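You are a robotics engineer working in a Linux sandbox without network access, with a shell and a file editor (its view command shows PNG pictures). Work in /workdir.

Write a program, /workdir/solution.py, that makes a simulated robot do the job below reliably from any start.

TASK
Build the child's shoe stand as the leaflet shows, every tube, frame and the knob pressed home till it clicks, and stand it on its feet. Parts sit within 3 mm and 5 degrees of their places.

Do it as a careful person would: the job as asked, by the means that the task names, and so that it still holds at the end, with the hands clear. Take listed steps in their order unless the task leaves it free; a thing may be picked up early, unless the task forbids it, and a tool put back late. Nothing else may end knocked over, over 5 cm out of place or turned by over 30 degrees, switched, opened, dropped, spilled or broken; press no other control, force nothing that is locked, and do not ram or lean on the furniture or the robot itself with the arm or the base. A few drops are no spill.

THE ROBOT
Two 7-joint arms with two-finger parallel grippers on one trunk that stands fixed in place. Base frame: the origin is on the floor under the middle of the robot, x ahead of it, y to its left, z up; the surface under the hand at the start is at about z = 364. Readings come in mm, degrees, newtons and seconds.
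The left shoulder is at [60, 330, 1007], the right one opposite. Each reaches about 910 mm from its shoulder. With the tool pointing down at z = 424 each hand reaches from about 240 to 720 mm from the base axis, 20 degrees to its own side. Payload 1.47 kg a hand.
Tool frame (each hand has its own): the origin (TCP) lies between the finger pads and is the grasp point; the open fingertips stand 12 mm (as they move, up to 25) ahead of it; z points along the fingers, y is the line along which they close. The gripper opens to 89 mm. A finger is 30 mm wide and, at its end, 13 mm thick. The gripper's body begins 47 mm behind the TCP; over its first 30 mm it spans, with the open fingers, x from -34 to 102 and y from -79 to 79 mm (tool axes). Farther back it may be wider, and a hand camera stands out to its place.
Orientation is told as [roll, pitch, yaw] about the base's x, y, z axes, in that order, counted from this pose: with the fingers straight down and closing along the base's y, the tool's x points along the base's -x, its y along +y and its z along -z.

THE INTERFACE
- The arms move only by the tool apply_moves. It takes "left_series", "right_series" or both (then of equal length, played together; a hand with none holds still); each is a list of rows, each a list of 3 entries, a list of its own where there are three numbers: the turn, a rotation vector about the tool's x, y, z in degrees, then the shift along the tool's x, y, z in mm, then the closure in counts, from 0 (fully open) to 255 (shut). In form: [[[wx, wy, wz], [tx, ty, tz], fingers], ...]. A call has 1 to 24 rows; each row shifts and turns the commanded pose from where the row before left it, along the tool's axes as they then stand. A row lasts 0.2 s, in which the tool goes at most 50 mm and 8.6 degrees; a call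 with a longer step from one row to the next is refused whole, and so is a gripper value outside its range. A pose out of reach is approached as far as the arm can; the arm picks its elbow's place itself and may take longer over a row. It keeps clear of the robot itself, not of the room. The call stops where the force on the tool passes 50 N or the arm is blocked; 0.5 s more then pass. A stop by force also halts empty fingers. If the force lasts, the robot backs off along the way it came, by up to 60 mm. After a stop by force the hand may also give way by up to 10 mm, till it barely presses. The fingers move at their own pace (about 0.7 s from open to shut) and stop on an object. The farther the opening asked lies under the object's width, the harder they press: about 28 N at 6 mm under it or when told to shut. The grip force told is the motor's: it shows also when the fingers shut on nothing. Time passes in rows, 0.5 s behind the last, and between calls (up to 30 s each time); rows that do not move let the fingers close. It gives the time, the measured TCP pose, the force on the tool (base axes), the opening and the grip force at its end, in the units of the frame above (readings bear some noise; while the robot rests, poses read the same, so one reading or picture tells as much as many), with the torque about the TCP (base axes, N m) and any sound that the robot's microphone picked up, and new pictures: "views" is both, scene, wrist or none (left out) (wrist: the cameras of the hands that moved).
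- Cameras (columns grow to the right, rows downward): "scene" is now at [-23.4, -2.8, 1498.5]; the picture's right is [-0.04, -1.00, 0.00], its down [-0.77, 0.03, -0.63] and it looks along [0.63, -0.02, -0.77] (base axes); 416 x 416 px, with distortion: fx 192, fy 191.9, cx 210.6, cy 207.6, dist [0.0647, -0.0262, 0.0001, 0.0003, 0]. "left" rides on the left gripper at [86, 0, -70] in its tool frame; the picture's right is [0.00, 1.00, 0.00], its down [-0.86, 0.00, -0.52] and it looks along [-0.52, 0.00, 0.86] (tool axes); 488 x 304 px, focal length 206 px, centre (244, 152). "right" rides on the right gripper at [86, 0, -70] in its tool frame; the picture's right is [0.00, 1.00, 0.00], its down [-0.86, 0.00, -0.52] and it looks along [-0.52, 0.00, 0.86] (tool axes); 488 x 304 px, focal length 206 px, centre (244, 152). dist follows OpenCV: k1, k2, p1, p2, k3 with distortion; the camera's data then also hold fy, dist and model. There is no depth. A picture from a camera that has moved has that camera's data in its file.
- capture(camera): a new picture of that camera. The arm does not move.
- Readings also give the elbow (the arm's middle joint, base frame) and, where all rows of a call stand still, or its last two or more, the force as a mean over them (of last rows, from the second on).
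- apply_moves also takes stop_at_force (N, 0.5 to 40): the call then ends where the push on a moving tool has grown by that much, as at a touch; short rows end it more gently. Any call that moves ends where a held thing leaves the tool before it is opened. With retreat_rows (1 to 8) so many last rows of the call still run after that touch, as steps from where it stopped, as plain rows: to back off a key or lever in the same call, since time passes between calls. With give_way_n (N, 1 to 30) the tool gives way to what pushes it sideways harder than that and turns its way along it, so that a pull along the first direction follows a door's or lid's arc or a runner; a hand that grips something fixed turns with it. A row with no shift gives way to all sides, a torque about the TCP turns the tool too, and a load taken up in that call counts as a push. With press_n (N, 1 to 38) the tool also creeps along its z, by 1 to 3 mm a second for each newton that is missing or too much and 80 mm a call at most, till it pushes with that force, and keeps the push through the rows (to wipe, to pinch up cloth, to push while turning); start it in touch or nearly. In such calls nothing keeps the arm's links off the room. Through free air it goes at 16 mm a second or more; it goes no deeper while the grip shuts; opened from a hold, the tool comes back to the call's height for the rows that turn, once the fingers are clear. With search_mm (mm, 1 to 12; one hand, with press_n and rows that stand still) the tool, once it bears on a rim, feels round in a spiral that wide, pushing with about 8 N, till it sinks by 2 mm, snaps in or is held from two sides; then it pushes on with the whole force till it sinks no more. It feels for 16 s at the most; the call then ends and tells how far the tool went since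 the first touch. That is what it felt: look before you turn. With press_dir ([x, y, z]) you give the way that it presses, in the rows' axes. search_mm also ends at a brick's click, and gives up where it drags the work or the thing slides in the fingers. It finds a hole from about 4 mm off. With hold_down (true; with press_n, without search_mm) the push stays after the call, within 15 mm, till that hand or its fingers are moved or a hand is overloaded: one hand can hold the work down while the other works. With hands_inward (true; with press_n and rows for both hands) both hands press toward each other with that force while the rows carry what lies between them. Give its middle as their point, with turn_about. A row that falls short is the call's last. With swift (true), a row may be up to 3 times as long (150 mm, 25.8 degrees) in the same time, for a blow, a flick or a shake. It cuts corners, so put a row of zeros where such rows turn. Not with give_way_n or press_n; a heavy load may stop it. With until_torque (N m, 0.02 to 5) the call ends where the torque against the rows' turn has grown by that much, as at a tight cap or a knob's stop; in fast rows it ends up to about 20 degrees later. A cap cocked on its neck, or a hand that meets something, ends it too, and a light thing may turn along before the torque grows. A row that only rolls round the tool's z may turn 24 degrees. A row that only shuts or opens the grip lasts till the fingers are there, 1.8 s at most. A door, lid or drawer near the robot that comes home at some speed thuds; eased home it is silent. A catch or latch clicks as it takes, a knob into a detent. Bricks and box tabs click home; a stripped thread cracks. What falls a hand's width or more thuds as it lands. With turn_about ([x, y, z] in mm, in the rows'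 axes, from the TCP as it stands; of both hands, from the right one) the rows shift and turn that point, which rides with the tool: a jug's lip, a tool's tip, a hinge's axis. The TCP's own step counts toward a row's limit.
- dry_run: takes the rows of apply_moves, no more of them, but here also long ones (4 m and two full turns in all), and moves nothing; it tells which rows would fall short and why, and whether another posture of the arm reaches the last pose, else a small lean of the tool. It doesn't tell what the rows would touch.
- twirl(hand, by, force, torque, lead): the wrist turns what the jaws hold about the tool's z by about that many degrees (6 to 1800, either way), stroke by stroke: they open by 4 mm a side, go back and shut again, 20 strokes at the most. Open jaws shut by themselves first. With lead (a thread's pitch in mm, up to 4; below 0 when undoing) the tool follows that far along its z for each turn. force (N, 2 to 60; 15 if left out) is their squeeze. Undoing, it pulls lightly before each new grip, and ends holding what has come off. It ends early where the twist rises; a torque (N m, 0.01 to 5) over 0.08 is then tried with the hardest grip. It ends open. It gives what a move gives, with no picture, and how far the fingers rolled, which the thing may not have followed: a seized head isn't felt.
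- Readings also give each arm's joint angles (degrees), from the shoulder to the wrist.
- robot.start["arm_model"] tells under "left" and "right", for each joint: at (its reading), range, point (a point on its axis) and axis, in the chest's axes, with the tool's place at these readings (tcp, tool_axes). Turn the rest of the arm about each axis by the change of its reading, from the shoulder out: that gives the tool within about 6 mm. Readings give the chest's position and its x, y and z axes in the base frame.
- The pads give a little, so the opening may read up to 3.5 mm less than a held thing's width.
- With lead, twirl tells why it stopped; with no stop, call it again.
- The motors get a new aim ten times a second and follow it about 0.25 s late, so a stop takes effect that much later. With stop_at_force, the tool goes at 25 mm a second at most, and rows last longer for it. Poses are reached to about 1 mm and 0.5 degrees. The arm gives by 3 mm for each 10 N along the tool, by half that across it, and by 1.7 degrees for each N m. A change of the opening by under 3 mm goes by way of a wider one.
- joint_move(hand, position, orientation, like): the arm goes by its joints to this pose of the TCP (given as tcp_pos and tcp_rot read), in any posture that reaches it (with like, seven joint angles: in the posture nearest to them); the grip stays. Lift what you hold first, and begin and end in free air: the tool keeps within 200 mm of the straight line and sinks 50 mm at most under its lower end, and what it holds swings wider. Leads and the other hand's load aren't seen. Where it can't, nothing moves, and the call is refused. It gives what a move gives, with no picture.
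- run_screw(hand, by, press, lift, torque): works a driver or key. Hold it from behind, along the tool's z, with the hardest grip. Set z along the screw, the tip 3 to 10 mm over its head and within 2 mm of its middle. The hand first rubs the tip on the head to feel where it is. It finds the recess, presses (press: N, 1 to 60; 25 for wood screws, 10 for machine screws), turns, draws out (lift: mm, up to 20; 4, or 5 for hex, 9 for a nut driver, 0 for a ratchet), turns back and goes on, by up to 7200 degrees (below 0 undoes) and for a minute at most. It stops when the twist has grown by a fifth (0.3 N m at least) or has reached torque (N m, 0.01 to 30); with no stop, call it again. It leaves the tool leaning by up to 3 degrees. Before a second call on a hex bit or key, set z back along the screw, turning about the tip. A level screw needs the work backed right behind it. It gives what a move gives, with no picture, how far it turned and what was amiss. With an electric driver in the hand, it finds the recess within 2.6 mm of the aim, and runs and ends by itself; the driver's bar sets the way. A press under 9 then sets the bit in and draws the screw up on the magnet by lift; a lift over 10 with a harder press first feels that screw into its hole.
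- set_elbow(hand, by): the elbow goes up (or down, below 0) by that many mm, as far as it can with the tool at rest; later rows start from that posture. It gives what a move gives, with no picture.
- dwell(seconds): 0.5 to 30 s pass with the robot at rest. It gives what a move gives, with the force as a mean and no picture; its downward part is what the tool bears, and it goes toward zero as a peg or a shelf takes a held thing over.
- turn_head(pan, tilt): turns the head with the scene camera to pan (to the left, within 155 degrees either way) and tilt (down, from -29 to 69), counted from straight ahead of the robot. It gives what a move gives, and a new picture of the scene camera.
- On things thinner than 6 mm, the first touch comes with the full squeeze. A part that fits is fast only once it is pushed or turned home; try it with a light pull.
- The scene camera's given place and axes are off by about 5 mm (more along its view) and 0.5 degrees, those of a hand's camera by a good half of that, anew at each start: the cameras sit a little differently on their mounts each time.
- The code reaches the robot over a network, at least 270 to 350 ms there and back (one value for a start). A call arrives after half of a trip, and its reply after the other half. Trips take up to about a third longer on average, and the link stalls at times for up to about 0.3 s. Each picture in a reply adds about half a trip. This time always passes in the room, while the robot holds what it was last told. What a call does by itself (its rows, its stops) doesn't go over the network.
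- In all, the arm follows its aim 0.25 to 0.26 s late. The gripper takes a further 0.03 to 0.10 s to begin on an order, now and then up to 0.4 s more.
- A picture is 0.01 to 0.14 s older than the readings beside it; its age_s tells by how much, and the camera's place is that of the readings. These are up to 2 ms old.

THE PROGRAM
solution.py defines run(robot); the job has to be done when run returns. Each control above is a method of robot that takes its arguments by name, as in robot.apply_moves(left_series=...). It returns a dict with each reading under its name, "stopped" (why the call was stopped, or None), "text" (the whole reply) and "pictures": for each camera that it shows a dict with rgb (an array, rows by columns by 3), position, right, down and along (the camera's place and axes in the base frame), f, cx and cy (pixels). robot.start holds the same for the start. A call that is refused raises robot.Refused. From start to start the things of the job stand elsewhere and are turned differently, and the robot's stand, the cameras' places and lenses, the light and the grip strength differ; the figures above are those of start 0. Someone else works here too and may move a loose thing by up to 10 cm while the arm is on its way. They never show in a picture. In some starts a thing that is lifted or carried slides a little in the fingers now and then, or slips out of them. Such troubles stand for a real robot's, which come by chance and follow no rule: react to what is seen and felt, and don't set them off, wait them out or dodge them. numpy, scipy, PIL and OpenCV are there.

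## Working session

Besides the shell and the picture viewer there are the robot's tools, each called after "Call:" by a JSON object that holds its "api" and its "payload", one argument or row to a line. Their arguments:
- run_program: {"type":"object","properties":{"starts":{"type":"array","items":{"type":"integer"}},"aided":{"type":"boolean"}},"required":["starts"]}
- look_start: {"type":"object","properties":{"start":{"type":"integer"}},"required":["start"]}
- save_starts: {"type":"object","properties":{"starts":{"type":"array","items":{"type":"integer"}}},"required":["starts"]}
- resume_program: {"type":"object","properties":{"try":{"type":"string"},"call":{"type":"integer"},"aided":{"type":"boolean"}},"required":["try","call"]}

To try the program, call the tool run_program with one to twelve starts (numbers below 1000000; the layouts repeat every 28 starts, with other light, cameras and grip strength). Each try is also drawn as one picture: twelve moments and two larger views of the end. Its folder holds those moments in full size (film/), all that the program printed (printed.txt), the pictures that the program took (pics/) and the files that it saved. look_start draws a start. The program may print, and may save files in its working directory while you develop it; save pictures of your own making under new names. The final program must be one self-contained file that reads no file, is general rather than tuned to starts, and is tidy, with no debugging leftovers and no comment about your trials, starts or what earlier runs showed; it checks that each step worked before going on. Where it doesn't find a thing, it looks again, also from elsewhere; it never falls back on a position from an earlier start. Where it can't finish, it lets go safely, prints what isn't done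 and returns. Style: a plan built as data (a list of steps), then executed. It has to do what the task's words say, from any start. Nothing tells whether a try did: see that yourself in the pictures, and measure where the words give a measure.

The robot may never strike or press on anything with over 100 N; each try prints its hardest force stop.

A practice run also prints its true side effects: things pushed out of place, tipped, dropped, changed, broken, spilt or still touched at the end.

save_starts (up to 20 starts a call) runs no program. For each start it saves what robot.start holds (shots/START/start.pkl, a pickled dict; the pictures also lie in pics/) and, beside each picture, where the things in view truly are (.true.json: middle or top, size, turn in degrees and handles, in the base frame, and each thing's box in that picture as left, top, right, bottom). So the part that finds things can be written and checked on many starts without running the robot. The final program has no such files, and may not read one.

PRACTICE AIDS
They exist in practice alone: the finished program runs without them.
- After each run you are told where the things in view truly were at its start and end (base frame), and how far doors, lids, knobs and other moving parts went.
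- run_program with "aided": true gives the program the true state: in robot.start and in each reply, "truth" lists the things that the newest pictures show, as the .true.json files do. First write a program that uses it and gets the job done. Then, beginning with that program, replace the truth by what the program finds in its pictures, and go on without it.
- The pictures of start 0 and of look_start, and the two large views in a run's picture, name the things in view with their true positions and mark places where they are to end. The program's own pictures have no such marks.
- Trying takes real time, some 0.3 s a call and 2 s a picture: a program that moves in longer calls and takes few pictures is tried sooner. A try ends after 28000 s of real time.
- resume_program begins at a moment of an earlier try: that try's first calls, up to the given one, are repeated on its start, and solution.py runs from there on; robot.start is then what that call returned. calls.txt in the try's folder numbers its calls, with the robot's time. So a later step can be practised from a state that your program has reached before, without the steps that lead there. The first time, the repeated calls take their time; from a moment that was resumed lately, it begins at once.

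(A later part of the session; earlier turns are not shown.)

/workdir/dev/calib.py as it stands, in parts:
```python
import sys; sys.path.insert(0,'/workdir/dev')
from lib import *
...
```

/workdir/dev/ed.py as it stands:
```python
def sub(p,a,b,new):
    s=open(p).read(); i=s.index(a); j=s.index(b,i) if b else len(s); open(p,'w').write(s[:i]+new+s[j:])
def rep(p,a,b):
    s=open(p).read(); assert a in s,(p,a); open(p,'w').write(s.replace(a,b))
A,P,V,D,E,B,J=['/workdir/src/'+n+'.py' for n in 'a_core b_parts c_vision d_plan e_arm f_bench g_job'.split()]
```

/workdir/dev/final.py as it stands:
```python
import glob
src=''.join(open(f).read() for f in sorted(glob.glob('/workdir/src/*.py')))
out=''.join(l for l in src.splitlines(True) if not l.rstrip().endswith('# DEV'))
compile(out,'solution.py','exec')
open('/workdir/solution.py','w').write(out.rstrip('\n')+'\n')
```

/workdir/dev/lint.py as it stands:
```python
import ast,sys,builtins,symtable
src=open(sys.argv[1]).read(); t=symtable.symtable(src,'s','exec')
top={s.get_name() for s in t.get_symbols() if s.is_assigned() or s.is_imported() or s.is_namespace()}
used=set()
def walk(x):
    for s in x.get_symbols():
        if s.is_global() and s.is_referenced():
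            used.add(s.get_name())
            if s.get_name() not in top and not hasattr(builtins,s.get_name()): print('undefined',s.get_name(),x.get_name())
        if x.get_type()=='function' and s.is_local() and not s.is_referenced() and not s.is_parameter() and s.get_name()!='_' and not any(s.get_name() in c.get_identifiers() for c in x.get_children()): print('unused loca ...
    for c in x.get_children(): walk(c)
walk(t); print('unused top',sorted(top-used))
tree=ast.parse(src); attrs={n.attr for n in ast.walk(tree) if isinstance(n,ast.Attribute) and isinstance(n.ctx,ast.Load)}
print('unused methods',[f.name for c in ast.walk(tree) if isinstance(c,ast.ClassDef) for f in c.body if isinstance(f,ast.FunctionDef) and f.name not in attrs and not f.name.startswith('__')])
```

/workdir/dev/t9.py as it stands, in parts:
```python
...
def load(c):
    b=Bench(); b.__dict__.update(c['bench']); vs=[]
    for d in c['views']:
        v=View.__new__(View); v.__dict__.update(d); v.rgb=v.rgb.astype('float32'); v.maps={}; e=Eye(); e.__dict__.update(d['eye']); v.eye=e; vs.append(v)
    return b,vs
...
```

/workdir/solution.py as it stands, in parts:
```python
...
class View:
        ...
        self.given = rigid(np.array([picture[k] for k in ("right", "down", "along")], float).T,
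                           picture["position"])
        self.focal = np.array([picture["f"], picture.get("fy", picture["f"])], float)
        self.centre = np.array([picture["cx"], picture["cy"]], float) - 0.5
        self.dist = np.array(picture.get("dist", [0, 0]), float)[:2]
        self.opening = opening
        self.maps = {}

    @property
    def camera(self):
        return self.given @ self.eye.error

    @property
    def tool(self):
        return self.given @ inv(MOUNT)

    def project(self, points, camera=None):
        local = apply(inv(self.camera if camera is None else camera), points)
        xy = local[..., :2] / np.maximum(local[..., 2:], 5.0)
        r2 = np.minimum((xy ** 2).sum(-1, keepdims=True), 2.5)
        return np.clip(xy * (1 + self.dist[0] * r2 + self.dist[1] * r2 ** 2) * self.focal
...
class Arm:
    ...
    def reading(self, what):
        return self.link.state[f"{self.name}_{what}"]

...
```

```bash
cd /workdir; cat > /tmp/e.py <<'E'
import sys; sys.path.insert(0,'/workdir/dev')
from ed import *
rep(E,'''    @property
    def force(self):
        return np.array(self.reading("force"), float)

''','''    force = property(lambda self: np.array(self.reading("force"), float))  # DEV
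''')
E
python /tmp/e.py; python dev/final.py; python dev/lint.py solution.py | grep -v "unused local"; sed -n 796,822p solution.py; python -c "import solution"; rm -rf bak/src_035; cp -r src bak/src_035; cp solution.py bak/final_035.py; ls runs shots | grep -c "6000[0-9]\|6001[0-9]\|6002[0-9]"
```

```text
unused top ['frame_shape', 'run']
unused methods []
        self.link, self.name, self.side = link, name, SIDE[name]
        self.eye = Eye()
        self.offset = np.zeros(3)       # the camera's data place the tool better than the readings
        self.closure = 0
        self.aim = self.pose
        self.rest = tool_at([470, self.side * 480, 1100], self.side * 20, 20)
        self.load = None

    def reading(self, what):
        return self.link.state[f"{self.name}_{what}"]

    @property
    def pose(self):
        rotation = Rotation.from_euler("xyz", self.reading("tcp_rot"), degrees=True).as_matrix()
        return rigid(rotation @ TOOL_ZERO, np.array(self.reading("tcp_pos")) + self.offset)

    @property
    def opening(self):
        return float(self.reading("opening"))

    @property
    def twist(self):
        """How far the arm is wound out of the upright plane through its shoulder."""
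        return float(abs(np.array(self.reading("joint angles"))[2::2]).max())

    @property
    def strained(self):
0
```

Call:
{"api": "run_program", "payload": {
  "starts": [60001,60002,60003,60004,60005,60006,60007,60008,60009,60010,60011,60012]
}}

```text
start 60001: the program ran to its end; ended at 565 s after 298 calls; force stops 0; side effects: none; picture: runs/035_start60001/film.png
truly, at the start (base frame, mm): blue side frame middle [656.0, 9.0, 750.0], turned -83.0 degrees; shelf tube middle [650.0, 196.0, 815.0], turned -89.0 degrees; shelf tube middle [649.0, 243.0, 815.0], turned -89.0 degrees; shelf tube middle [648.0, 290.0, 815.0], turned -89.0 degrees; shelf tube middle [647.0, 337.0, 815.0], turned -89.0 degrees; handrail tube middle [646.0, 384.0, 815.0], turned -89.0 degrees; white middle frame middle [793.0, 285.0, 755.0], turned 91.0 degrees; shelf tube middle [656.0, -182.0, 815.0], turned -86.0 degrees; shelf tube middle [659.0, -229.0, 815.0], turned -86.0 degrees; shelf tube middle [663.0, -276.0, 815.0], turned -86.0 degrees; shelf tube middle [666.0, -323.0, 815.0], turned -86.0 degrees; handrail tube middle [669.0, -369.0, 815.0], turned -86.0 degrees; red side frame middle [834.0, -340.0, 755.0], turned 83.0 degrees; hanging knob middle [595.0, -210.0, 782.0], turned -86.0 degrees
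truly, at the end (base frame, mm): blue side frame middle [570.0, -1.0, 865.0], turned 77.0 degrees; shelf tube middle [638.0, -49.0, 785.0], turned -89.0 degrees; shelf tube middle [638.0, 47.0, 785.0], turned -90.0 degrees; shelf tube middle [638.0, -49.0, 900.0], turned 88.0 degrees; shelf tube middle [638.0, 47.0, 900.0], turned -90.0 degrees; handrail tube middle [638.0, -1.0, 975.0], turned -90.0 degrees; white middle frame middle [711.0, -1.0, 865.0], turned -78.0 degrees; shelf tube middle [784.0, 47.0, 785.0], turned -91.0 degrees; shelf tube middle [784.0, -49.0, 785.0], turned -90.0 degrees; shelf tube middle [784.0, 47.0, 900.0], turned -90.0 degrees; shelf tube middle [784.0, -49.0, 900.0], turned -90.0 degrees; handrail tube middle [784.0, -1.0, 975.0], turned -90.0 degrees; red side frame middle [857.0, -1.0, 865.0], turned 49.0 degrees; parts board middle [618.0, 289.0, 753.0], turned -89.0 degrees; parts board middle [633.0, -278.0, 753.0], turned -86.0 degrees
The shoe stand is built and stands on its feet.

start 60002: the program ran to its end; ended at 722 s after 373 calls; force stops 0; side effects: none; picture: runs/035_start60002/film.png
truly, at the start (base frame, mm): blue side frame middle [694.0, -77.0, 750.0], turned -92.0 degrees; shelf tube middle [662.0, 102.0, 815.0], turned -93.0 degrees; shelf tube middle [665.0, 148.0, 815.0], turned -93.0 degrees; shelf tube middle [667.0, 195.0, 815.0], turned -93.0 degrees; shelf tube middle [670.0, 242.0, 815.0], turned -93.0 degrees; handrail tube middle [672.0, 289.0, 815.0], turned -93.0 degrees; white middle frame middle [850.0, 158.0, 755.0], turned -92.0 degrees; shelf tube middle [656.0, -273.0, 815.0], turned -84.0 degrees; shelf tube middle [660.0, -319.0, 815.0], turned -84.0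 degrees; shelf tube middle [665.0, -366.0, 815.0], turned -84.0 degrees; shelf tube middle [670.0, -413.0, 815.0], turned -84.0 degrees; handrail tube middle [675.0, -460.0, 815.0], turned -84.0 degrees; red side frame middle [835.0, -321.0, 755.0], turned -92.0 degrees; hanging knob middle [593.0, -375.0, 782.0], turned 142.0 degrees
truly, at the end (base frame, mm): blue side frame middle [568.0, -61.0, 865.0], turned 74.0 degrees; shelf tube middle [636.0, -110.0, 785.0], turned -90.0 degrees; shelf tube middle [637.0, -14.0, 785.0], turned -89.0 degrees; shelf tube middle [636.0, -109.0, 900.0], turned 89.0 degrees; shelf tube middle [637.0, -13.0, 900.0], turned 82.0 degrees; handrail tube middle [637.0, -61.0, 975.0], turned -90.0 degrees; white middle frame middle [710.0, -62.0, 865.0], turned -57.0 degrees; shelf tube middle [783.0, -14.0, 785.0], turned -90.0 degrees; shelf tube middle [783.0, -110.0, 785.0], turned -90.0 degrees; shelf tube middle [783.0, -14.0, 900.0], turned -90.0 degrees; handrail tube middle [783.0, -62.0, 975.0], turned -90.0 degrees; red side frame middle [855.0, -62.0, 865.0], turned -14.0 degrees; hanging knob middle [874.0, -62.0, 975.0], turned 90.0 degrees; parts board middle [635.0, -369.0, 753.0], turned -84.0 degrees
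The shoe stand is built and stands on its feet.

start 60003: the program ran to its end; ended at 595 s after 311 calls; force stops 0; side effects: none; picture: runs/035_start60003/film.png
truly, at the start (base frame, mm): blue side frame middle [705.0, -78.0, 750.0], turned -88.0 degrees; shelf tube middle [660.0, 97.0, 815.0], turned -88.0 degrees; shelf tube middle [658.0, 144.0, 815.0], turned -88.0 degrees; shelf tube middle [656.0, 191.0, 815.0], turned -88.0 degrees; shelf tube middle [655.0, 238.0, 815.0], turned -88.0 degrees; handrail tube middle [653.0, 285.0, 815.0], turned -88.0 degrees; white middle frame middle [846.0, 167.0, 755.0], turned -88.0 degrees; shelf tube middle [663.0, -275.0, 815.0], turned -88.0 degrees; shelf tube middle [664.0, -322.0, 815.0], turned -88.0 degrees; shelf tube middle [665.0, -368.0, 815.0], turned -88.0 degrees; shelf tube middle [666.0, -415.0, 815.0], turned -88.0 degrees; handrail tube middle [668.0, -462.0, 815.0], turned -88.0 degrees; red side frame middle [859.0, -313.0, 755.0], turned -88.0 degrees; hanging knob middle [620.0, -452.0, 782.0], turned -12.0 degrees
truly, at the end (base frame, mm): blue side frame middle [578.0, -41.0, 865.0], turned 154.0 degrees; shelf tube middle [646.0, -89.0, 785.0], turned 72.0 degrees; shelf tube middle [646.0, 7.0, 785.0], turned -89.0 degrees; shelf tube middle [646.0, -89.0, 900.0], turned 90.0 degrees; shelf tube middle [646.0, 7.0, 900.0], turned -88.0 degrees; handrail tube middle [646.0, -41.0, 975.0], turned -90.0 degrees; white middle frame middle [719.0, -41.0, 865.0], turned -101.0 degrees; shelf tube middle [792.0, 7.0, 785.0], turned -91.0 degrees; shelf tube middle [792.0, -89.0, 785.0], turned -90.0 degrees; handrail tube middle [792.0, -41.0, 975.0],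 turned -90.0 degrees; red side frame middle [865.0, -41.0, 865.0], turned 98.0 degrees; parts board middle [635.0, -369.0, 753.0], turned -88.0 degrees
The shoe stand is built and stands on its feet.

start 60004: the program ran to its end; ended at 568 s after 293 calls; force stops 0; side effects: none; picture: runs/035_start60004/film.png
truly, at the start (base frame, mm): blue side frame middle [671.0, 3.0, 750.0], turned -90.0 degrees; shelf tube middle [651.0, 175.0, 815.0], turned -88.0 degrees; shelf tube middle [650.0, 222.0, 815.0], turned -88.0 degrees; shelf tube middle [648.0, 269.0, 815.0], turned -88.0 degrees; shelf tube middle [647.0, 316.0, 815.0], turned -88.0 degrees; handrail tube middle [646.0, 363.0, 815.0], turned -88.0 degrees; white middle frame middle [820.0, 243.0, 755.0], turned -90.0 degrees; shelf tube middle [678.0, -177.0, 815.0], turned -95.0 degrees; shelf tube middle [674.0, -223.0, 815.0], turned -95.0 degrees; shelf tube middle [671.0, -270.0, 815.0], turned -95.0 degrees; shelf tube middle [667.0, -317.0, 815.0], turned -95.0 degrees; handrail tube middle [663.0, -364.0, 815.0], turned -95.0 degrees; red side frame middle [844.0, -315.0, 755.0], turned -101.0 degrees; hanging knob middle [600.0, -360.0, 782.0], turned -34.0 degrees; parts board middle [641.0, -268.0, 753.0], turned -95.0 degrees
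truly, at the end (base frame, mm): blue side frame middle [570.0, -7.0, 865.0], turned 73.0 degrees; shelf tube middle [638.0, -55.0, 785.0], turned -89.0 degrees; shelf tube middle [638.0, 41.0, 785.0], turned -89.0 degrees; shelf tube middle [638.0, -55.0, 900.0], turned 85.0 degrees; shelf tube middle [638.0, 41.0, 900.0], turned -89.0 degrees; handrail tube middle [638.0, -7.0, 975.0], turned -90.0 degrees; white middle frame middle [711.0, -7.0, 865.0], turned -19.0 degrees; shelf tube middle [784.0, 42.0, 785.0], turned -90.0 degrees; shelf tube middle [785.0, -54.0, 785.0], turned -90.0 degrees; shelf tube middle [784.0, 42.0, 900.0], turned -90.0 degrees; shelf tube middle [785.0, -54.0, 900.0], turned -90.0 degrees; handrail tube middle [784.0, -6.0, 975.0], turned -90.0 degrees; red side frame middle [857.0, -6.0, 865.0], turned -49.0 degrees; hanging knob middle [876.0, -6.0, 975.0], turned 91.0 degrees; parts board middle [618.0, 268.0, 753.0], turned -89.0 degrees; parts board middle [640.0, -268.0, 753.0], turned -95.0 degrees
The shoe stand is built and stands on its feet.

start 60005: the program ran to its end; ended at 554 s after 282 calls; force stops 0; side effects: none; picture: runs/035_start60005/film.png
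truly, at the start (base frame, mm): blue side frame middle [631.0, -15.0, 750.0], turned -93.0 degrees; shelf tube middle [643.0, 203.0, 815.0], turned -84.0 degrees; shelf tube middle [638.0, 250.0, 815.0], turned -84.0 degrees; shelf tube middle [632.0, 297.0, 815.0], turned -84.0 degrees; shelf tube middle [627.0, 344.0, 815.0], turned -84.0 degrees; handrail tube middle [622.0, 390.0, 815.0], turned -84.0 degrees; white middle frame middle [791.0, 217.0, 755.0], turned -93.0 degrees; shelf tube middle [642.0, -192.0, 815.0], turned -75.0 degrees; shelf tube middle [654.0, -238.0, 815.0], turned -75.0 degrees; shelf tube middle [666.0, -283.0, 815.0], turned -75.0 degrees; shelf tube middle [678.0, -329.0, 815.0], turned -75.0 degrees; handrail tube middle [690.0, -374.0, 815.0], turned -75.0 degrees; red side frame middle [837.0, -237.0, 755.0], turned 95.0 degrees; hanging knob middle [610.0, -235.0, 782.0], turned 84.0 degrees
truly, at the end (base frame, mm): blue side frame middle [568.0, -17.0, 865.0], turned -90.0 degrees; shelf tube middle [637.0, -64.0, 785.0], turned -78.0 degrees; shelf tube middle [636.0, 32.0, 785.0], turned -89.0 degrees; shelf tube middle [637.0, -65.0, 900.0], turned 90.0 degrees; shelf tube middle [636.0, 31.0, 900.0], turned -88.0 degrees; handrail tube middle [636.0, -17.0, 975.0], turned -90.0 degrees; white middle frame middle [710.0, -16.0, 865.0], turned 90.0 degrees; shelf tube middle [782.0, 33.0, 785.0], turned -90.0 degrees; handrail tube middle [783.0, -15.0, 975.0], turned -90.0 degrees; red side frame middle [855.0, -15.0, 865.0], turned -88.0 degrees; parts board middle [603.0, 294.0, 753.0], turned -84.0 degrees; parts board middle [637.0, -291.0, 753.0], turned -75.0 degrees
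The shoe stand is built and stands on its feet.

start 60006: the program ran to its end; ended at 571 s after 295 calls; force stops 0; side effects: none; picture: runs/035_start60006/film.png
truly, at the start (base frame, mm): blue side frame middle [695.0, -86.0, 750.0], turned -91.0 degrees; shelf tube middle [639.0, 90.0, 815.0], turned -85.0 degrees; shelf tube middle [635.0, 136.0, 815.0], turned -85.0 degrees; shelf tube middle [632.0, 183.0, 815.0], turned -85.0 degrees; shelf tube middle [628.0, 230.0, 815.0], turned -85.0 degrees; handrail tube middle [624.0, 277.0, 815.0], turned -85.0 degrees; white middle frame middle [848.0, 151.0, 755.0], turned -91.0 degrees; shelf tube middle [654.0, -268.0, 815.0], turned -85.0 degrees; shelf tube middle [658.0, -315.0, 815.0], turned -85.0 degrees; shelf tube middle [662.0, -362.0, 815.0], turned -85.0 degrees; shelf tube middle [665.0, -408.0, 815.0], turned -85.0 degrees; handrail tube middle [669.0, -455.0, 815.0], turned -85.0 degrees; red side frame middle [837.0, -329.0, 755.0], turned -91.0 degrees; hanging knob middle [617.0, -301.0, 782.0], turned 140.0 degrees
truly, at the end (base frame, mm): blue side frame middle [571.0, -76.0, 865.0], turned -122.0 degrees; shelf tube middle [639.0, -124.0, 785.0], turned 89.0 degrees; shelf tube middle [640.0, -28.0, 785.0], turned -90.0 degrees; shelf tube middle [639.0, -124.0, 900.0], turned 89.0 degrees; shelf tube middle [640.0, -28.0, 900.0], turned 88.0 degrees; handrail tube middle [639.0, -76.0, 975.0], turned -90.0 degrees; white middle frame middle [712.0, -76.0, 865.0], turned -123.0 degrees; shelf tube middle [786.0, -29.0, 785.0], turned -90.0 degrees; shelf tube middle [785.0, -125.0, 785.0], turned -90.0 degrees; shelf tube middle [786.0, -29.0, 900.0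], turned -90.0 degrees; shelf tube middle [785.0, -125.0, 900.0], turned -90.0 degrees; handrail tube middle [785.0, -77.0, 975.0], turned -90.0 degrees; red side frame middle [858.0, -77.0, 865.0], turned 102.0 degrees; hanging knob middle [877.0, -77.0, 975.0], turned 90.0 degrees; parts board middle [632.0, -364.0, 753.0], turned -85.0 degrees
The shoe stand is built and stands on its feet.

start 60007: the program ran to its end; ended at 592 s after 319 calls; force stops 0; side effects: none; picture: runs/035_start60007/film.png
truly, at the start (base frame, mm): blue side frame middle [685.0, -9.0, 750.0], turned -3.0 degrees; shelf tube middle [626.0, 188.0, 815.0], turned -100.0 degrees; shelf tube middle [634.0, 234.0, 815.0], turned -100.0 degrees; shelf tube middle [643.0, 280.0, 815.0], turned -100.0 degrees; shelf tube middle [651.0, 326.0, 815.0], turned -100.0 degrees; handrail tube middle [660.0, 373.0, 815.0], turned -100.0 degrees; white middle frame middle [808.0, 245.0, 755.0], turned -90.0 degrees; shelf tube middle [669.0, -185.0, 815.0], turned -92.0 degrees; shelf tube middle [668.0, -232.0, 815.0], turned -92.0 degrees; shelf tube middle [666.0, -279.0, 815.0], turned -92.0 degrees; shelf tube middle [664.0, -326.0, 815.0], turned -92.0 degrees; handrail tube middle [662.0, -372.0, 815.0], turned -92.0 degrees; red side frame middle [857.0, -258.0, 755.0], turned -106.0 degrees; hanging knob middle [600.0, -192.0, 782.0], turned -137.0 degrees
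truly, at the end (base frame, mm): blue side frame middle [553.0, 7.0, 865.0], turned -146.0 degrees; shelf tube middle [621.0, -41.0, 785.0], turned -90.0 degrees; shelf tube middle [622.0, 55.0, 785.0], turned -90.0 degrees; shelf tube middle [621.0, -41.0, 900.0], turned 88.0 degrees; shelf tube middle [622.0, 55.0, 900.0], turned -90.0 degrees; handrail tube middle [622.0, 7.0, 975.0], turned -90.0 degrees; white middle frame middle [695.0, 6.0, 865.0], turned -121.0 degrees; shelf tube middle [767.0, -42.0, 785.0], turned -91.0 degrees; shelf tube middle [768.0, 53.0, 900.0], turned -90.0 degrees; shelf tube middle [767.0, -43.0, 900.0], turned -90.0 degrees; handrail tube middle [768.0, 5.0, 975.0], turned -90.0 degrees; red side frame middle [840.0, 5.0, 865.0], turned 103.0 degrees; hanging knob middle [859.0, 5.0, 975.0], turned -90.0 degrees; parts board middle [613.0, 286.0, 753.0], turned -100.0 degrees; parts board middle [635.0, -277.0, 753.0], turned -92.0 degrees
The shoe stand is built and stands on its feet.

start 60008: the program ran to its end; ended at 571 s after 290 calls; force stops 0; side effects: none; picture: runs/035_start60008/film.png
truly, at the start (base frame, mm): blue side frame middle [687.0, -67.0, 750.0], turned -88.0 degrees; shelf tube middle [675.0, 154.0, 815.0], turned -86.0 degrees; shelf tube middle [671.0, 201.0, 815.0], turned -86.0 degrees; shelf tube middle [668.0, 247.0, 815.0], turned -86.0 degrees; shelf tube middle [664.0, 294.0, 815.0], turned -86.0 degrees; handrail tube middle [661.0, 341.0, 815.0], turned -86.0 degrees; white middle frame middle [828.0, 178.0, 755.0], turned -88.0 degrees; shelf tube middle [663.0, -245.0, 815.0], turned -92.0 degrees; shelf tube middle [661.0, -292.0, 815.0], turned -92.0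 degrees; shelf tube middle [660.0, -339.0, 815.0], turned -92.0 degrees; shelf tube middle [658.0, -386.0, 815.0], turned -92.0 degrees; handrail tube middle [657.0, -432.0, 815.0], turned -92.0 degrees; red side frame middle [842.0, -302.0, 755.0], turned -88.0 degrees; hanging knob middle [603.0, -432.0, 782.0], turned 146.0 degrees; parts board middle [630.0, -338.0, 753.0], turned -92.0 degrees
truly, at the end (base frame, mm): blue side frame middle [571.0, -49.0, 865.0], turned -76.0 degrees; shelf tube middle [638.0, -97.0, 785.0], turned 89.0 degrees; shelf tube middle [639.0, -1.0, 785.0], turned -89.0 degrees; shelf tube middle [638.0, -98.0, 900.0], turned 89.0 degrees; shelf tube middle [639.0, -2.0, 900.0], turned 86.0 degrees; handrail tube middle [639.0, -50.0, 975.0], turned -90.0 degrees; white middle frame middle [712.0, -50.0, 865.0], turned -65.0 degrees; shelf tube middle [785.0, -3.0, 785.0], turned -90.0 degrees; shelf tube middle [785.0, -99.0, 785.0], turned -90.0 degrees; shelf tube middle [785.0, -3.0, 900.0], turned -90.0 degrees; shelf tube middle [785.0, -99.0, 900.0], turned -90.0 degrees; handrail tube middle [785.0, -51.0, 975.0], turned -90.0 degrees; red side frame middle [858.0, -51.0, 865.0], turned 33.0 degrees; parts board middle [630.0, -336.0, 753.0], turned -92.0 degrees
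The shoe stand is built and stands on its feet.

start 60009: the program ran to its end; ended at 535 s after 272 calls; force stops 0; side effects: none; picture: runs/035_start60009/film.png
truly, at the start (base frame, mm): blue side frame middle [675.0, -51.0, 750.0], turned -93.0 degrees; shelf tube middle [648.0, 134.0, 815.0], turned -84.0 degrees; shelf tube middle [643.0, 181.0, 815.0], turned -84.0 degrees; shelf tube middle [639.0, 228.0, 815.0], turned -84.0 degrees; shelf tube middle [634.0, 274.0, 815.0], turned -84.0 degrees; handrail tube middle [629.0, 321.0, 815.0], turned -84.0 degrees; white middle frame middle [835.0, 181.0, 755.0], turned -93.0 degrees; shelf tube middle [660.0, -231.0, 815.0], turned -90.0 degrees; shelf tube middle [660.0, -278.0, 815.0], turned -90.0 degrees; shelf tube middle [660.0, -325.0, 815.0], turned -90.0 degrees; shelf tube middle [660.0, -372.0, 815.0], turned -90.0 degrees; handrail tube middle [660.0, -419.0, 815.0], turned -90.0 degrees; red side frame middle [826.0, -342.0, 755.0], turned 71.0 degrees; hanging knob middle [597.0, -419.0, 782.0], turned 46.0 degrees
truly, at the end (base frame, mm): blue side frame middle [581.0, -57.0, 865.0], turned 84.0 degrees; shelf tube middle [649.0, -105.0, 785.0], turned 88.0 degrees; shelf tube middle [649.0, -9.0, 785.0], turned -89.0 degrees; shelf tube middle [649.0, -105.0, 900.0], turned 89.0 degrees; shelf tube middle [649.0, -9.0, 900.0], turned -62.0 degrees; handrail tube middle [649.0, -57.0, 975.0], turned -90.0 degrees; white middle frame middle [722.0, -57.0, 865.0], turned 83.0 degrees; shelf tube middle [796.0, -9.0, 785.0], turned -90.0 degrees; shelf tube middle [795.0, -105.0, 785.0], turned -90.0 degrees; shelf tube middle [796.0, -9.0, 900.0], turned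 -90.0 degrees; shelf tube middle [796.0, -105.0, 900.0], turned -90.0 degrees; handrail tube middle [796.0, -57.0, 975.0], turned -90.0 degrees; red side frame middle [868.0, -57.0, 865.0], turned -83.0 degrees; parts board middle [630.0, -325.0, 753.0], turned -90.0 degrees
The shoe stand is built and stands on its feet.

start 60010: the program ran to its end; ended at 650 s after 321 calls; force stops 0; side effects: none; picture: runs/035_start60010/film.png
truly, at the start (base frame, mm): blue side frame middle [673.0, 6.0, 750.0], turned -90.0 degrees; shelf tube middle [662.0, 183.0, 815.0], turned -92.0 degrees; shelf tube middle [664.0, 229.0, 815.0], turned -92.0 degrees; shelf tube middle [666.0, 276.0, 815.0], turned -92.0 degrees; shelf tube middle [668.0, 323.0, 815.0], turned -92.0 degrees; handrail tube middle [670.0, 370.0, 815.0], turned -92.0 degrees; white middle frame middle [820.0, 247.0, 755.0], turned -90.0 degrees; shelf tube middle [660.0, -181.0, 815.0], turned -90.0 degrees; shelf tube middle [660.0, -228.0, 815.0], turned -90.0 degrees; shelf tube middle [660.0, -275.0, 815.0], turned -90.0 degrees; shelf tube middle [660.0, -322.0, 815.0], turned -90.0 degrees; handrail tube middle [660.0, -369.0, 815.0], turned -90.0 degrees; red side frame middle [823.0, -233.0, 755.0], turned -90.0 degrees; hanging knob middle [591.0, -298.0, 782.0], turned 74.0 degrees
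truly, at the end (base frame, mm): blue side frame middle [559.0, 0.0, 865.0], turned 139.0 degrees; shelf tube middle [628.0, -48.0, 785.0], turned -89.0 degrees; shelf tube middle [627.0, 48.0, 785.0], turned -89.0 degrees; shelf tube middle [628.0, -47.0, 900.0], turned 88.0 degrees; shelf tube middle [627.0, 49.0, 900.0], turned -89.0 degrees; handrail tube middle [627.0, 1.0, 975.0], turned 90.0 degrees; white middle frame middle [701.0, 1.0, 865.0], turned -106.0 degrees; shelf tube middle [774.0, -46.0, 785.0], turned -90.0 degrees; shelf tube middle [773.0, 50.0, 900.0], turned -90.0 degrees; shelf tube middle [774.0, -46.0, 900.0], turned -90.0 degrees; handrail tube middle [774.0, 1.0, 975.0], turned -90.0 degrees; red side frame middle [846.0, 2.0, 865.0], turned 102.0 degrees; hanging knob middle [865.0, 2.0, 975.0], turned 90.0 degrees; parts board middle [630.0, -275.0, 753.0], turned -90.0 degrees; parts board middle [636.0, 278.0, 753.0], turned -92.0 degrees
The shoe stand is built and stands on its feet.

start 60011: the program ran to its end; ended at 546 s after 288 calls; force stops 0; side effects: none; picture: runs/035_start60011/film.png
truly, at the start (base frame, mm): blue side frame middle [677.0, -9.0, 750.0], turned -87.0 degrees; shelf tube middle [622.0, 177.0, 815.0], turned -96.0 degrees; shelf tube middle [626.0, 223.0, 815.0], turned -96.0 degrees; shelf tube middle [631.0, 270.0, 815.0], turned -96.0 degrees; shelf tube middle [636.0, 317.0, 815.0], turned -96.0 degrees; handrail tube middle [641.0, 364.0, 815.0], turned -96.0 degrees; white middle frame middle [817.0, 309.0, 755.0], turned 102.0 degrees; shelf tube middle [660.0, -181.0, 815.0], turned -90.0 degrees; shelf tube middle [660.0, -228.0, 815.0], turned -90.0 degrees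; shelf tube middle [660.0, -275.0, 815.0], turned -90.0 degrees; shelf tube middle [660.0, -322.0, 815.0], turned -90.0 degrees; handrail tube middle [660.0, -369.0, 815.0], turned -90.0 degrees; red side frame middle [840.0, -350.0, 755.0], turned -96.0 degrees; hanging knob middle [606.0, -272.0, 782.0], turned -4.0 degrees
truly, at the end (base frame, mm): blue side frame middle [572.0, -1.0, 865.0], turned -90.0 degrees; shelf tube middle [640.0, -49.0, 785.0], turned -89.0 degrees; shelf tube middle [640.0, 47.0, 785.0], turned -90.0 degrees; shelf tube middle [640.0, -49.0, 900.0], turned 89.0 degrees; shelf tube middle [640.0, 47.0, 900.0], turned -89.0 degrees; handrail tube middle [640.0, -2.0, 975.0], turned -90.0 degrees; white middle frame middle [713.0, -1.0, 865.0], turned -93.0 degrees; shelf tube middle [786.0, 47.0, 785.0], turned -91.0 degrees; shelf tube middle [786.0, -49.0, 785.0], turned -90.0 degrees; shelf tube middle [786.0, 47.0, 900.0], turned -90.0 degrees; shelf tube middle [786.0, -49.0, 900.0], turned -90.0 degrees; handrail tube middle [786.0, -1.0, 975.0], turned -90.0 degrees; red side frame middle [858.0, -1.0, 865.0], turned 92.0 degrees; hanging knob middle [877.0, -1.0, 975.0], turned 90.0 degrees; parts board middle [602.0, 273.0, 753.0], turned -96.0 degrees; parts board middle [630.0, -275.0, 753.0], turned -90.0 degrees
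The shoe stand is built and stands on its feet.

start 60012: the program ran to its end; ended at 612 s after 302 calls; force stops 0; side effects: none; picture: runs/035_start60012/film.png
truly, at the start (base frame, mm): blue side frame middle [617.0, 24.0, 750.0], turned 88.0 degrees; shelf tube middle [624.0, 200.0, 815.0], turned -98.0 degrees; shelf tube middle [630.0, 247.0, 815.0], turned -98.0 degrees; shelf tube middle [637.0, 293.0, 815.0], turned -98.0 degrees; shelf tube middle [644.0, 340.0, 815.0], turned -98.0 degrees; handrail tube middle [651.0, 386.0, 815.0], turned -98.0 degrees; white middle frame middle [840.0, 191.0, 755.0], turned 97.0 degrees; shelf tube middle [660.0, -168.0, 815.0], turned -85.0 degrees; shelf tube middle [664.0, -215.0, 815.0], turned -85.0 degrees; shelf tube middle [668.0, -262.0, 815.0], turned -85.0 degrees; shelf tube middle [672.0, -309.0, 815.0], turned -85.0 degrees; handrail tube middle [676.0, -355.0, 815.0], turned -85.0 degrees; red side frame middle [808.0, -235.0, 755.0], turned -90.0 degrees; hanging knob middle [628.0, -258.0, 782.0], turned -179.0 degrees; parts board middle [607.0, 298.0, 753.0], turned -98.0 degrees
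truly, at the end (base frame, mm): blue side frame middle [570.0, -26.0, 865.0], turned 83.0 degrees; shelf tube middle [644.0, -65.0, 785.0], turned 97.0 degrees; shelf tube middle [631.0, 31.0, 785.0], turned 96.0 degrees; shelf tube middle [644.0, -64.0, 900.0], turned 98.0 degrees; shelf tube middle [631.0, 31.0, 900.0], turned 97.0 degrees; handrail tube middle [637.0, -17.0, 975.0], turned -82.0 degrees; white middle frame middle [710.0, -7.0, 865.0], turned -57.0 degrees; shelf tube middle [776.0, 51.0, 785.0], turned -82.0 degrees; shelf tube middle [789.0, -44.0, 785.0], turned -82.0 degrees; shelf tube middle [776.0, 51.0, 900.0], turned -82.0 degrees; shelf tube middle [789.0, -44.0, 900.0], turned -82.0 degrees; handrail tube middle [782.0, 3.0, 975.0], turned -82.0 degrees; red side frame middle [854.0, 13.0, 865.0], turned 13.0 degrees; hanging knob middle [873.0, 16.0, 975.0], turned -82.0 degrees; parts board middle [607.0, 298.0, 753.0], turned -98.0 degrees; parts board middle [638.0, -265.0, 753.0], turned -85.0 degrees
The shoe stand is built and stands on its feet.
```

```bash
cd /workdir; head -c 900 runs/035_start60002/calls.txt; echo; grep -c . runs/035_start60002/calls.txt; for d in runs/035*; do echo $d snaps $(grep -o snap $d/calls.txt | wc -l) thuds $(grep -o thud $d/calls.txt | wc -l) pop $(grep -o "pop" $d/calls.txt | wc -l) left $(grep -c "left the tool" $d/calls.txt); done; ls runs/035_start60002 runs/035_start60002/film
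cat > dev/ends.py <<'E'
import glob,sys,json,cv2,numpy as np
ims=[]
for d in sorted(glob.glob(sys.argv[1])):
    f=sorted(glob.glob(d+'/pics/*.png'))[-1]; im=cv2.imread(f); c=json.load(open(f[:-4]+'.json'))
    p=np.array([720,-20,880])-c['position']; u=int(c['cx']+c['f']*(p@c['right'])/(p@c['along'])); v=int(c['cy']+c['f']*(p@c['down'])/(p@c['along']))
    im=np.pad(im,((150,150),(150,150),(0,0)))[v+50:v+250,u+50:u+250]
    im=cv2.resize(im,None,fx=1.9,fy=1.9,interpolation=cv2.INTER_CUBIC); cv2.putText(im,d.split('start')[-1],(4,18),0,0.6,(0,255,255),2); ims.append(im)
ims+=[ims[0]*0]*(-len(ims)%4)
cv2.imwrite('/tmp/a.png',np.vstack([np.hstack(ims[i:i+4]) for i in range(0,len(ims),4)]))
E
python dev/ends.py 'runs/035*'
```

```text
1 3.7 s joint_move
2 7.4 s joint_move
3 7.8 s dry_run
4 11.2 s apply_moves
5 11.6 s capture
6 14.2 s joint_move
7 17.6 s dry_run
8 21.0 s apply_moves
9 21.3 s capture
10 21.9 s dry_run
11 26.1 s apply_moves
12 26.5 s capture
13 31.6 s apply_moves
14 31.9 s capture
15 32.5 s dry_run
16 36.4 s apply_moves
17 36.7 s capture
18 40.5 s apply_moves
19 45.6 s joint_move
20 54.2 s dry_run
21 58.0 s apply_moves
22 58.4 s capture
23 59.0 s dry_run
24 63.2 s apply_moves
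25 63.5 s capture
26 64.2 s dry_run
27 69.0 s apply_moves
28 69.4 s capture
29 70.0 s dry_run
30 73.3 s apply_moves
31 73.7 s capture
32 77.7 s apply_moves
33 79.7 s joint_move
34 92.8 s dry_run
35 97.2 s apply_moves
36 97.5 s capture
37 98.9 s apply_moves
38 99.9 s apply_moves
39 103.2 s apply_moves
40 104.7 s apply_moves
41 106.1 s apply_moves
42 106.5 s capture
43 110.6 s apply_moves
44 111.0 s capture
45 112.4 s apply_moves
46 1
372
runs/035_start60001 snaps 0 thuds 0 pop 0 left 0
runs/035_start60002 snaps 0 thuds 0 pop 0 left 0
runs/035_start60003 snaps 0 thuds 0 pop 0 left 0
runs/035_start60004 snaps 0 thuds 0 pop 0 left 0
runs/035_start60005 snaps 0 thuds 0 pop 0 left 0
runs/035_start60006 snaps 0 thuds 0 pop 0 left 0
runs/035_start60007 snaps 0 thuds 0 pop 0 left 0
runs/035_start60008 snaps 0 thuds 0 pop 0 left 0
runs/035_start60009 snaps 0 thuds 0 pop 0 left 0
runs/035_start60010 snaps 0 thuds 0 pop 0 left 0
runs/035_start60011 snaps 0 thuds 0 pop 0 left 0
runs/035_start60012 snaps 0 thuds 0 pop 0 left 0
runs/035_start60002:
calls.txt
film
film.png
pics
printed.txt
solution.py

runs/035_start60002/film:
00_0s.png
01_27s.png
02_69s.png
03_105s.png
04_131s.png
05_170s.png
06_233s.png
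07_297s.png
08_370s.png
09_464s.png
10_612s.png
11_722s.png
```

View /tmp/a.png

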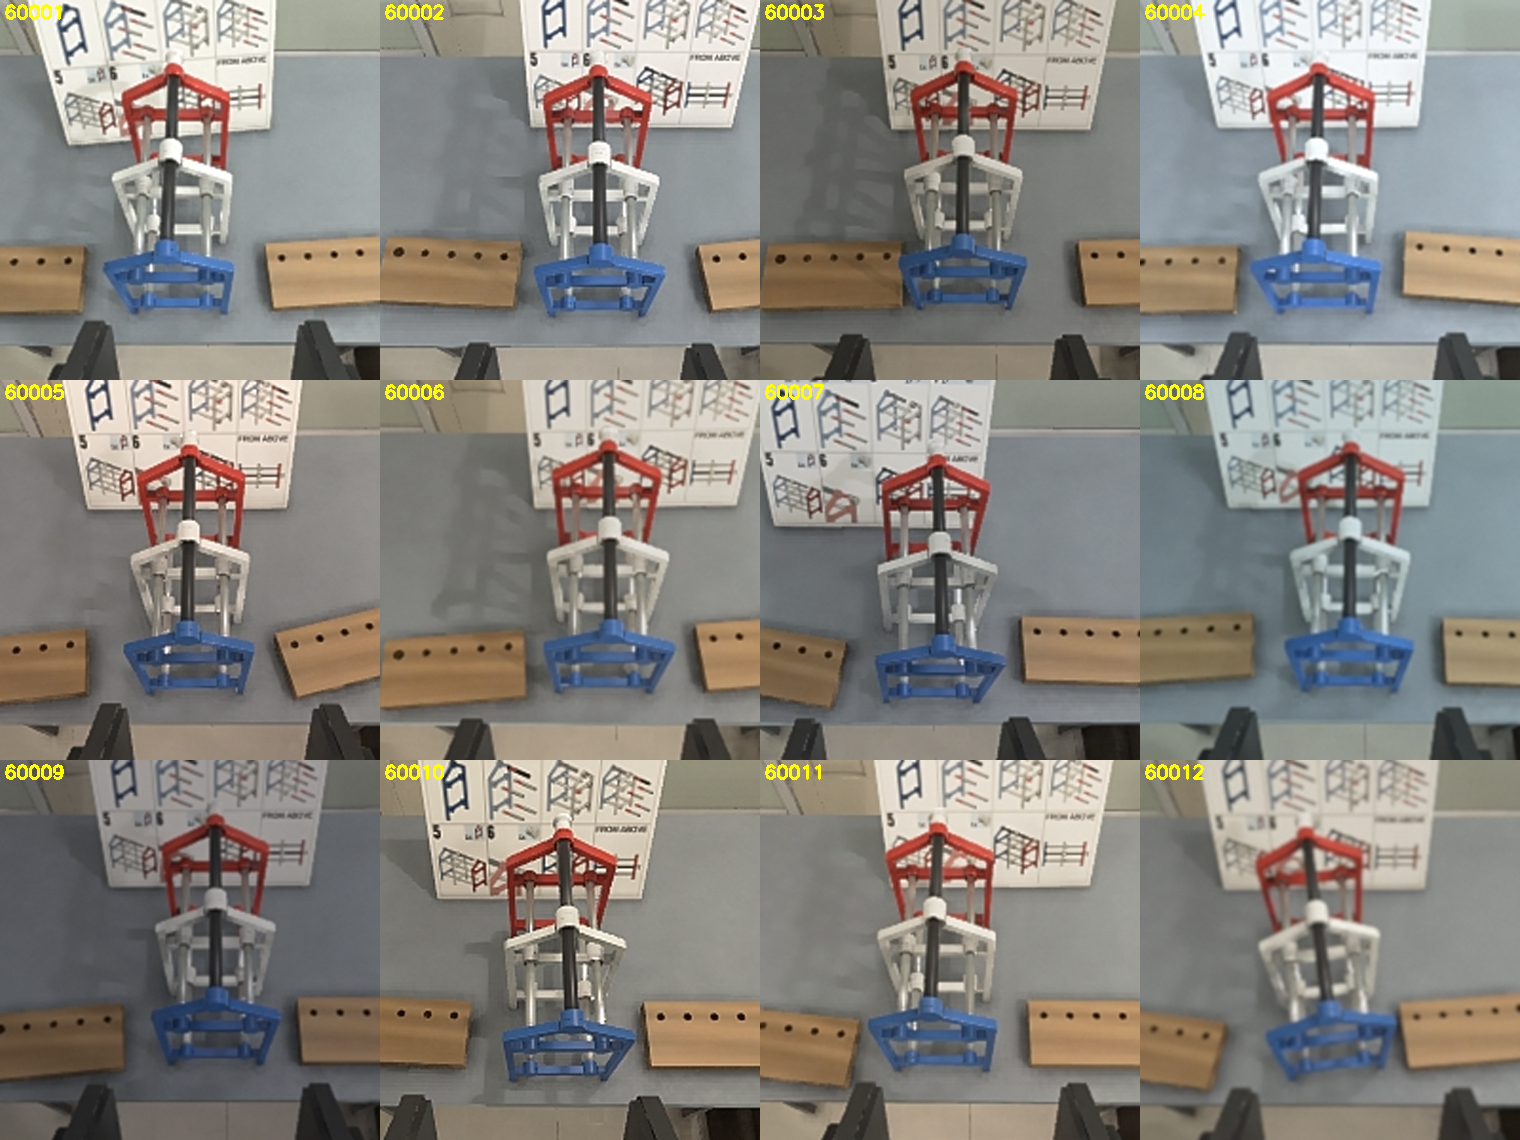

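```bash
cd /workdir && ls -la solution.py bak/final_035.py && cmp solution.py bak/final_035.py && echo same; ls -d runs/035*; for d in runs/035*; do echo "$d: $(wc -l < $d/calls.txt) calls; pics $(ls $d/pics/*.png 2>/dev/null | wc -l); printed: $(cat $d/printed.txt | tr '\n' '|' | cut -c1-300)"; done; ls runs/035_start60002 runs/035_start60002/film
```

```text
-rw-r--r-- 1 agent agent 91648 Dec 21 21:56 bak/final_035.py
-rw-r--r-- 1 agent agent 91648 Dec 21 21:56 solution.py
same
runs/035_start60001
runs/035_start60002
runs/035_start60003
runs/035_start60004
runs/035_start60005
runs/035_start60006
runs/035_start60007
runs/035_start60008
runs/035_start60009
runs/035_start60010
runs/035_start60011
runs/035_start60012
runs/035_start60001: 298 calls; pics 54; printed: The shoe stand is built and stands on its feet.|
runs/035_start60002: 372 calls; pics 66; printed: The shoe stand is built and stands on its feet.|
runs/035_start60003: 311 calls; pics 59; printed: The shoe stand is built and stands on its feet.|
runs/035_start60004: 293 calls; pics 52; printed: The shoe stand is built and stands on its feet.|
runs/035_start60005: 282 calls; pics 54; printed: The shoe stand is built and stands on its feet.|
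runs/035_start60006: 295 calls; pics 52; printed: The shoe stand is built and stands on its feet.|
runs/035_start60007: 319 calls; pics 57; printed: The shoe stand is built and stands on its feet.|
runs/035_start60008: 290 calls; pics 54; printed: The shoe stand is built and stands on its feet.|
runs/035_start60009: 272 calls; pics 54; printed: The shoe stand is built and stands on its feet.|
runs/035_start60010: 321 calls; pics 56; printed: The shoe stand is built and stands on its feet.|
runs/035_start60011: 288 calls; pics 54; printed: The shoe stand is built and stands on its feet.|
runs/035_start60012: 302 calls; pics 54; printed: The shoe stand is built and stands on its feet.|
runs/035_start60002:
calls.txt
film
film.png
pics
printed.txt
solution.py

runs/035_start60002/film:
00_0s.png
01_27s.png
02_69s.png
03_105s.png
04_131s.png
05_170s.png
06_233s.png
07_297s.png
08_370s.png
09_464s.png
10_612s.png
11_722s.png
```

```bash
cd /workdir && head -c 3000 runs/035_start60002/calls.txt; echo; ls dev src; wc -l src/*
```

```text
1 3.7 s joint_move
2 7.4 s joint_move
3 7.8 s dry_run
4 11.2 s apply_moves
5 11.6 s capture
6 14.2 s joint_move
7 17.6 s dry_run
8 21.0 s apply_moves
9 21.3 s capture
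10 21.9 s dry_run
11 26.1 s apply_moves
12 26.5 s capture
13 31.6 s apply_moves
14 31.9 s capture
15 32.5 s dry_run
16 36.4 s apply_moves
17 36.7 s capture
18 40.5 s apply_moves
19 45.6 s joint_move
20 54.2 s dry_run
21 58.0 s apply_moves
22 58.4 s capture
23 59.0 s dry_run
24 63.2 s apply_moves
25 63.5 s capture
26 64.2 s dry_run
27 69.0 s apply_moves
28 69.4 s capture
29 70.0 s dry_run
30 73.3 s apply_moves
31 73.7 s capture
32 77.7 s apply_moves
33 79.7 s joint_move
34 92.8 s dry_run
35 97.2 s apply_moves
36 97.5 s capture
37 98.9 s apply_moves
38 99.9 s apply_moves
39 103.2 s apply_moves
40 104.7 s apply_moves
41 106.1 s apply_moves
42 106.5 s capture
43 110.6 s apply_moves
44 111.0 s capture
45 112.4 s apply_moves
46 114.4 s apply_moves
47 115.7 s apply_moves
48 117.1 s apply_moves
49 117.5 s capture
50 121.6 s apply_moves
51 123.4 s joint_move
52 123.8 s dry_run
53 128.6 s apply_moves
54 129.0 s capture
55 131.0 s apply_moves
56 132.1 s apply_moves
57 134.9 s apply_moves
58 136.3 s apply_moves
59 138.0 s apply_moves
60 138.5 s dry_run
61 141.3 s apply_moves
62 142.7 s apply_moves
63 144.2 s apply_moves
64 148.1 s apply_moves
65 148.6 s dry_run
66 152.4 s apply_moves
67 152.8 s capture
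68 154.1 s apply_moves
69 157.1 s apply_moves
70 158.6 s apply_moves
71 160.0 s apply_moves
72 161.4 s apply_moves
73 165.0 s apply_moves
74 165.4 s dry_run
75 169.6 s apply_moves
76 170.0 s capture
77 173.3 s apply_moves
78 174.8 s apply_moves
79 176.4 s apply_moves
80 178.0 s apply_moves
81 181.7 s apply_moves
82 182.2 s dry_run
83 186.2 s apply_moves
84 186.5 s capture
85 187.2 s dry_run
86 189.2 s apply_moves
87 189.6 s capture
88 192.9 s apply_moves
89 198.1 s joint_move
90 202.4 s apply_moves
91 202.8 s capture
92 207.3 s dry_run
93 210.7 s apply_moves
94 211.1 s capture
95 212.4 s apply_moves
96 213.5 s apply_moves
97 214.5 s apply_moves
98 218.0 s apply_moves
99 219.4 s apply_moves
100 221.2 s apply_moves
101 223.7 s dry_run
102 226.9 s apply_moves
103 230.1 s apply_moves
104 232.7 s apply_moves
105 233.8 s apply_moves
106 234.8 s apply_moves
107 235.8 s apply_moves
108 237.3 s apply_moves
109 238.5 s apply_moves
110 240.1 s apply_moves
111 243.7 s apply_moves
112 247.7 s joint_move
113 248.1 s dry_run
114 251.2 s apply_moves
115 251.5 s capture
116 253.1 s apply_moves
117 254.2 s apply_moves
118 257.9 s apply_moves
119 259.3 s apply_moves
120 260.6 s apply_moves
121 264.4 s apply_moves
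122 266.1 s joint_move
123 266.6 s dry_run
124 270.2 s apply_moves
125 270.6 s capture
126 273.9 s apply_moves
127 275.3 s apply_moves
128 276.9 s apply_moves
129 277.4 s dry_run
130 281.1 s apply_moves
131 281.4 s capture
132 283.0 s apply_moves
133 286.3 s apply_moves
134 287.7 s apply_moves
135 289.0 s apply_moves
136 289.6 s dry_run
137 293.3 s apply_moves
138 293.6 s capture
139 294.9 s apply_moves
14
dev:
a.png
b.png
ba.py
bad.sh
base.py
c.png
calib.py
calls.py
classify.py
drop.py
drop2.py
ed.py
elb.py
ends.py
fake.py
fell.py
final.py
geo.py
held.py
hh.py
ik.py
inj.py
inj_body.py
joints.py
jseq.py
knobfit.py
knobpics.py
lay.py
lib.py
lint.py
lying.py
lying2.py
m.png
mk.py
mkdrop.py
nat.py
old
pics.py
plan_all.py
plan_hops.py
plan_moved.py
replay.py
show.py
story.sh
sum.sh
sv.pkl
t1.py
t10.py
t2.py
t3.py
t4.py
t409.py
t5.py
t6.py
t7.py
t8.py
t9.py
tt.py
var.py
wrap.py
x1.py
x2.py

src:
a_core.py
b_parts.py
c_vision.py
d_plan.py
e_arm.py
f_bench.py
g_job.py
  125 src/a_core.py
   81 src/b_parts.py
  257 src/c_vision.py
  281 src/d_plan.py
  176 src/e_arm.py
  292 src/f_bench.py
  732 src/g_job.py
 1944 total
```

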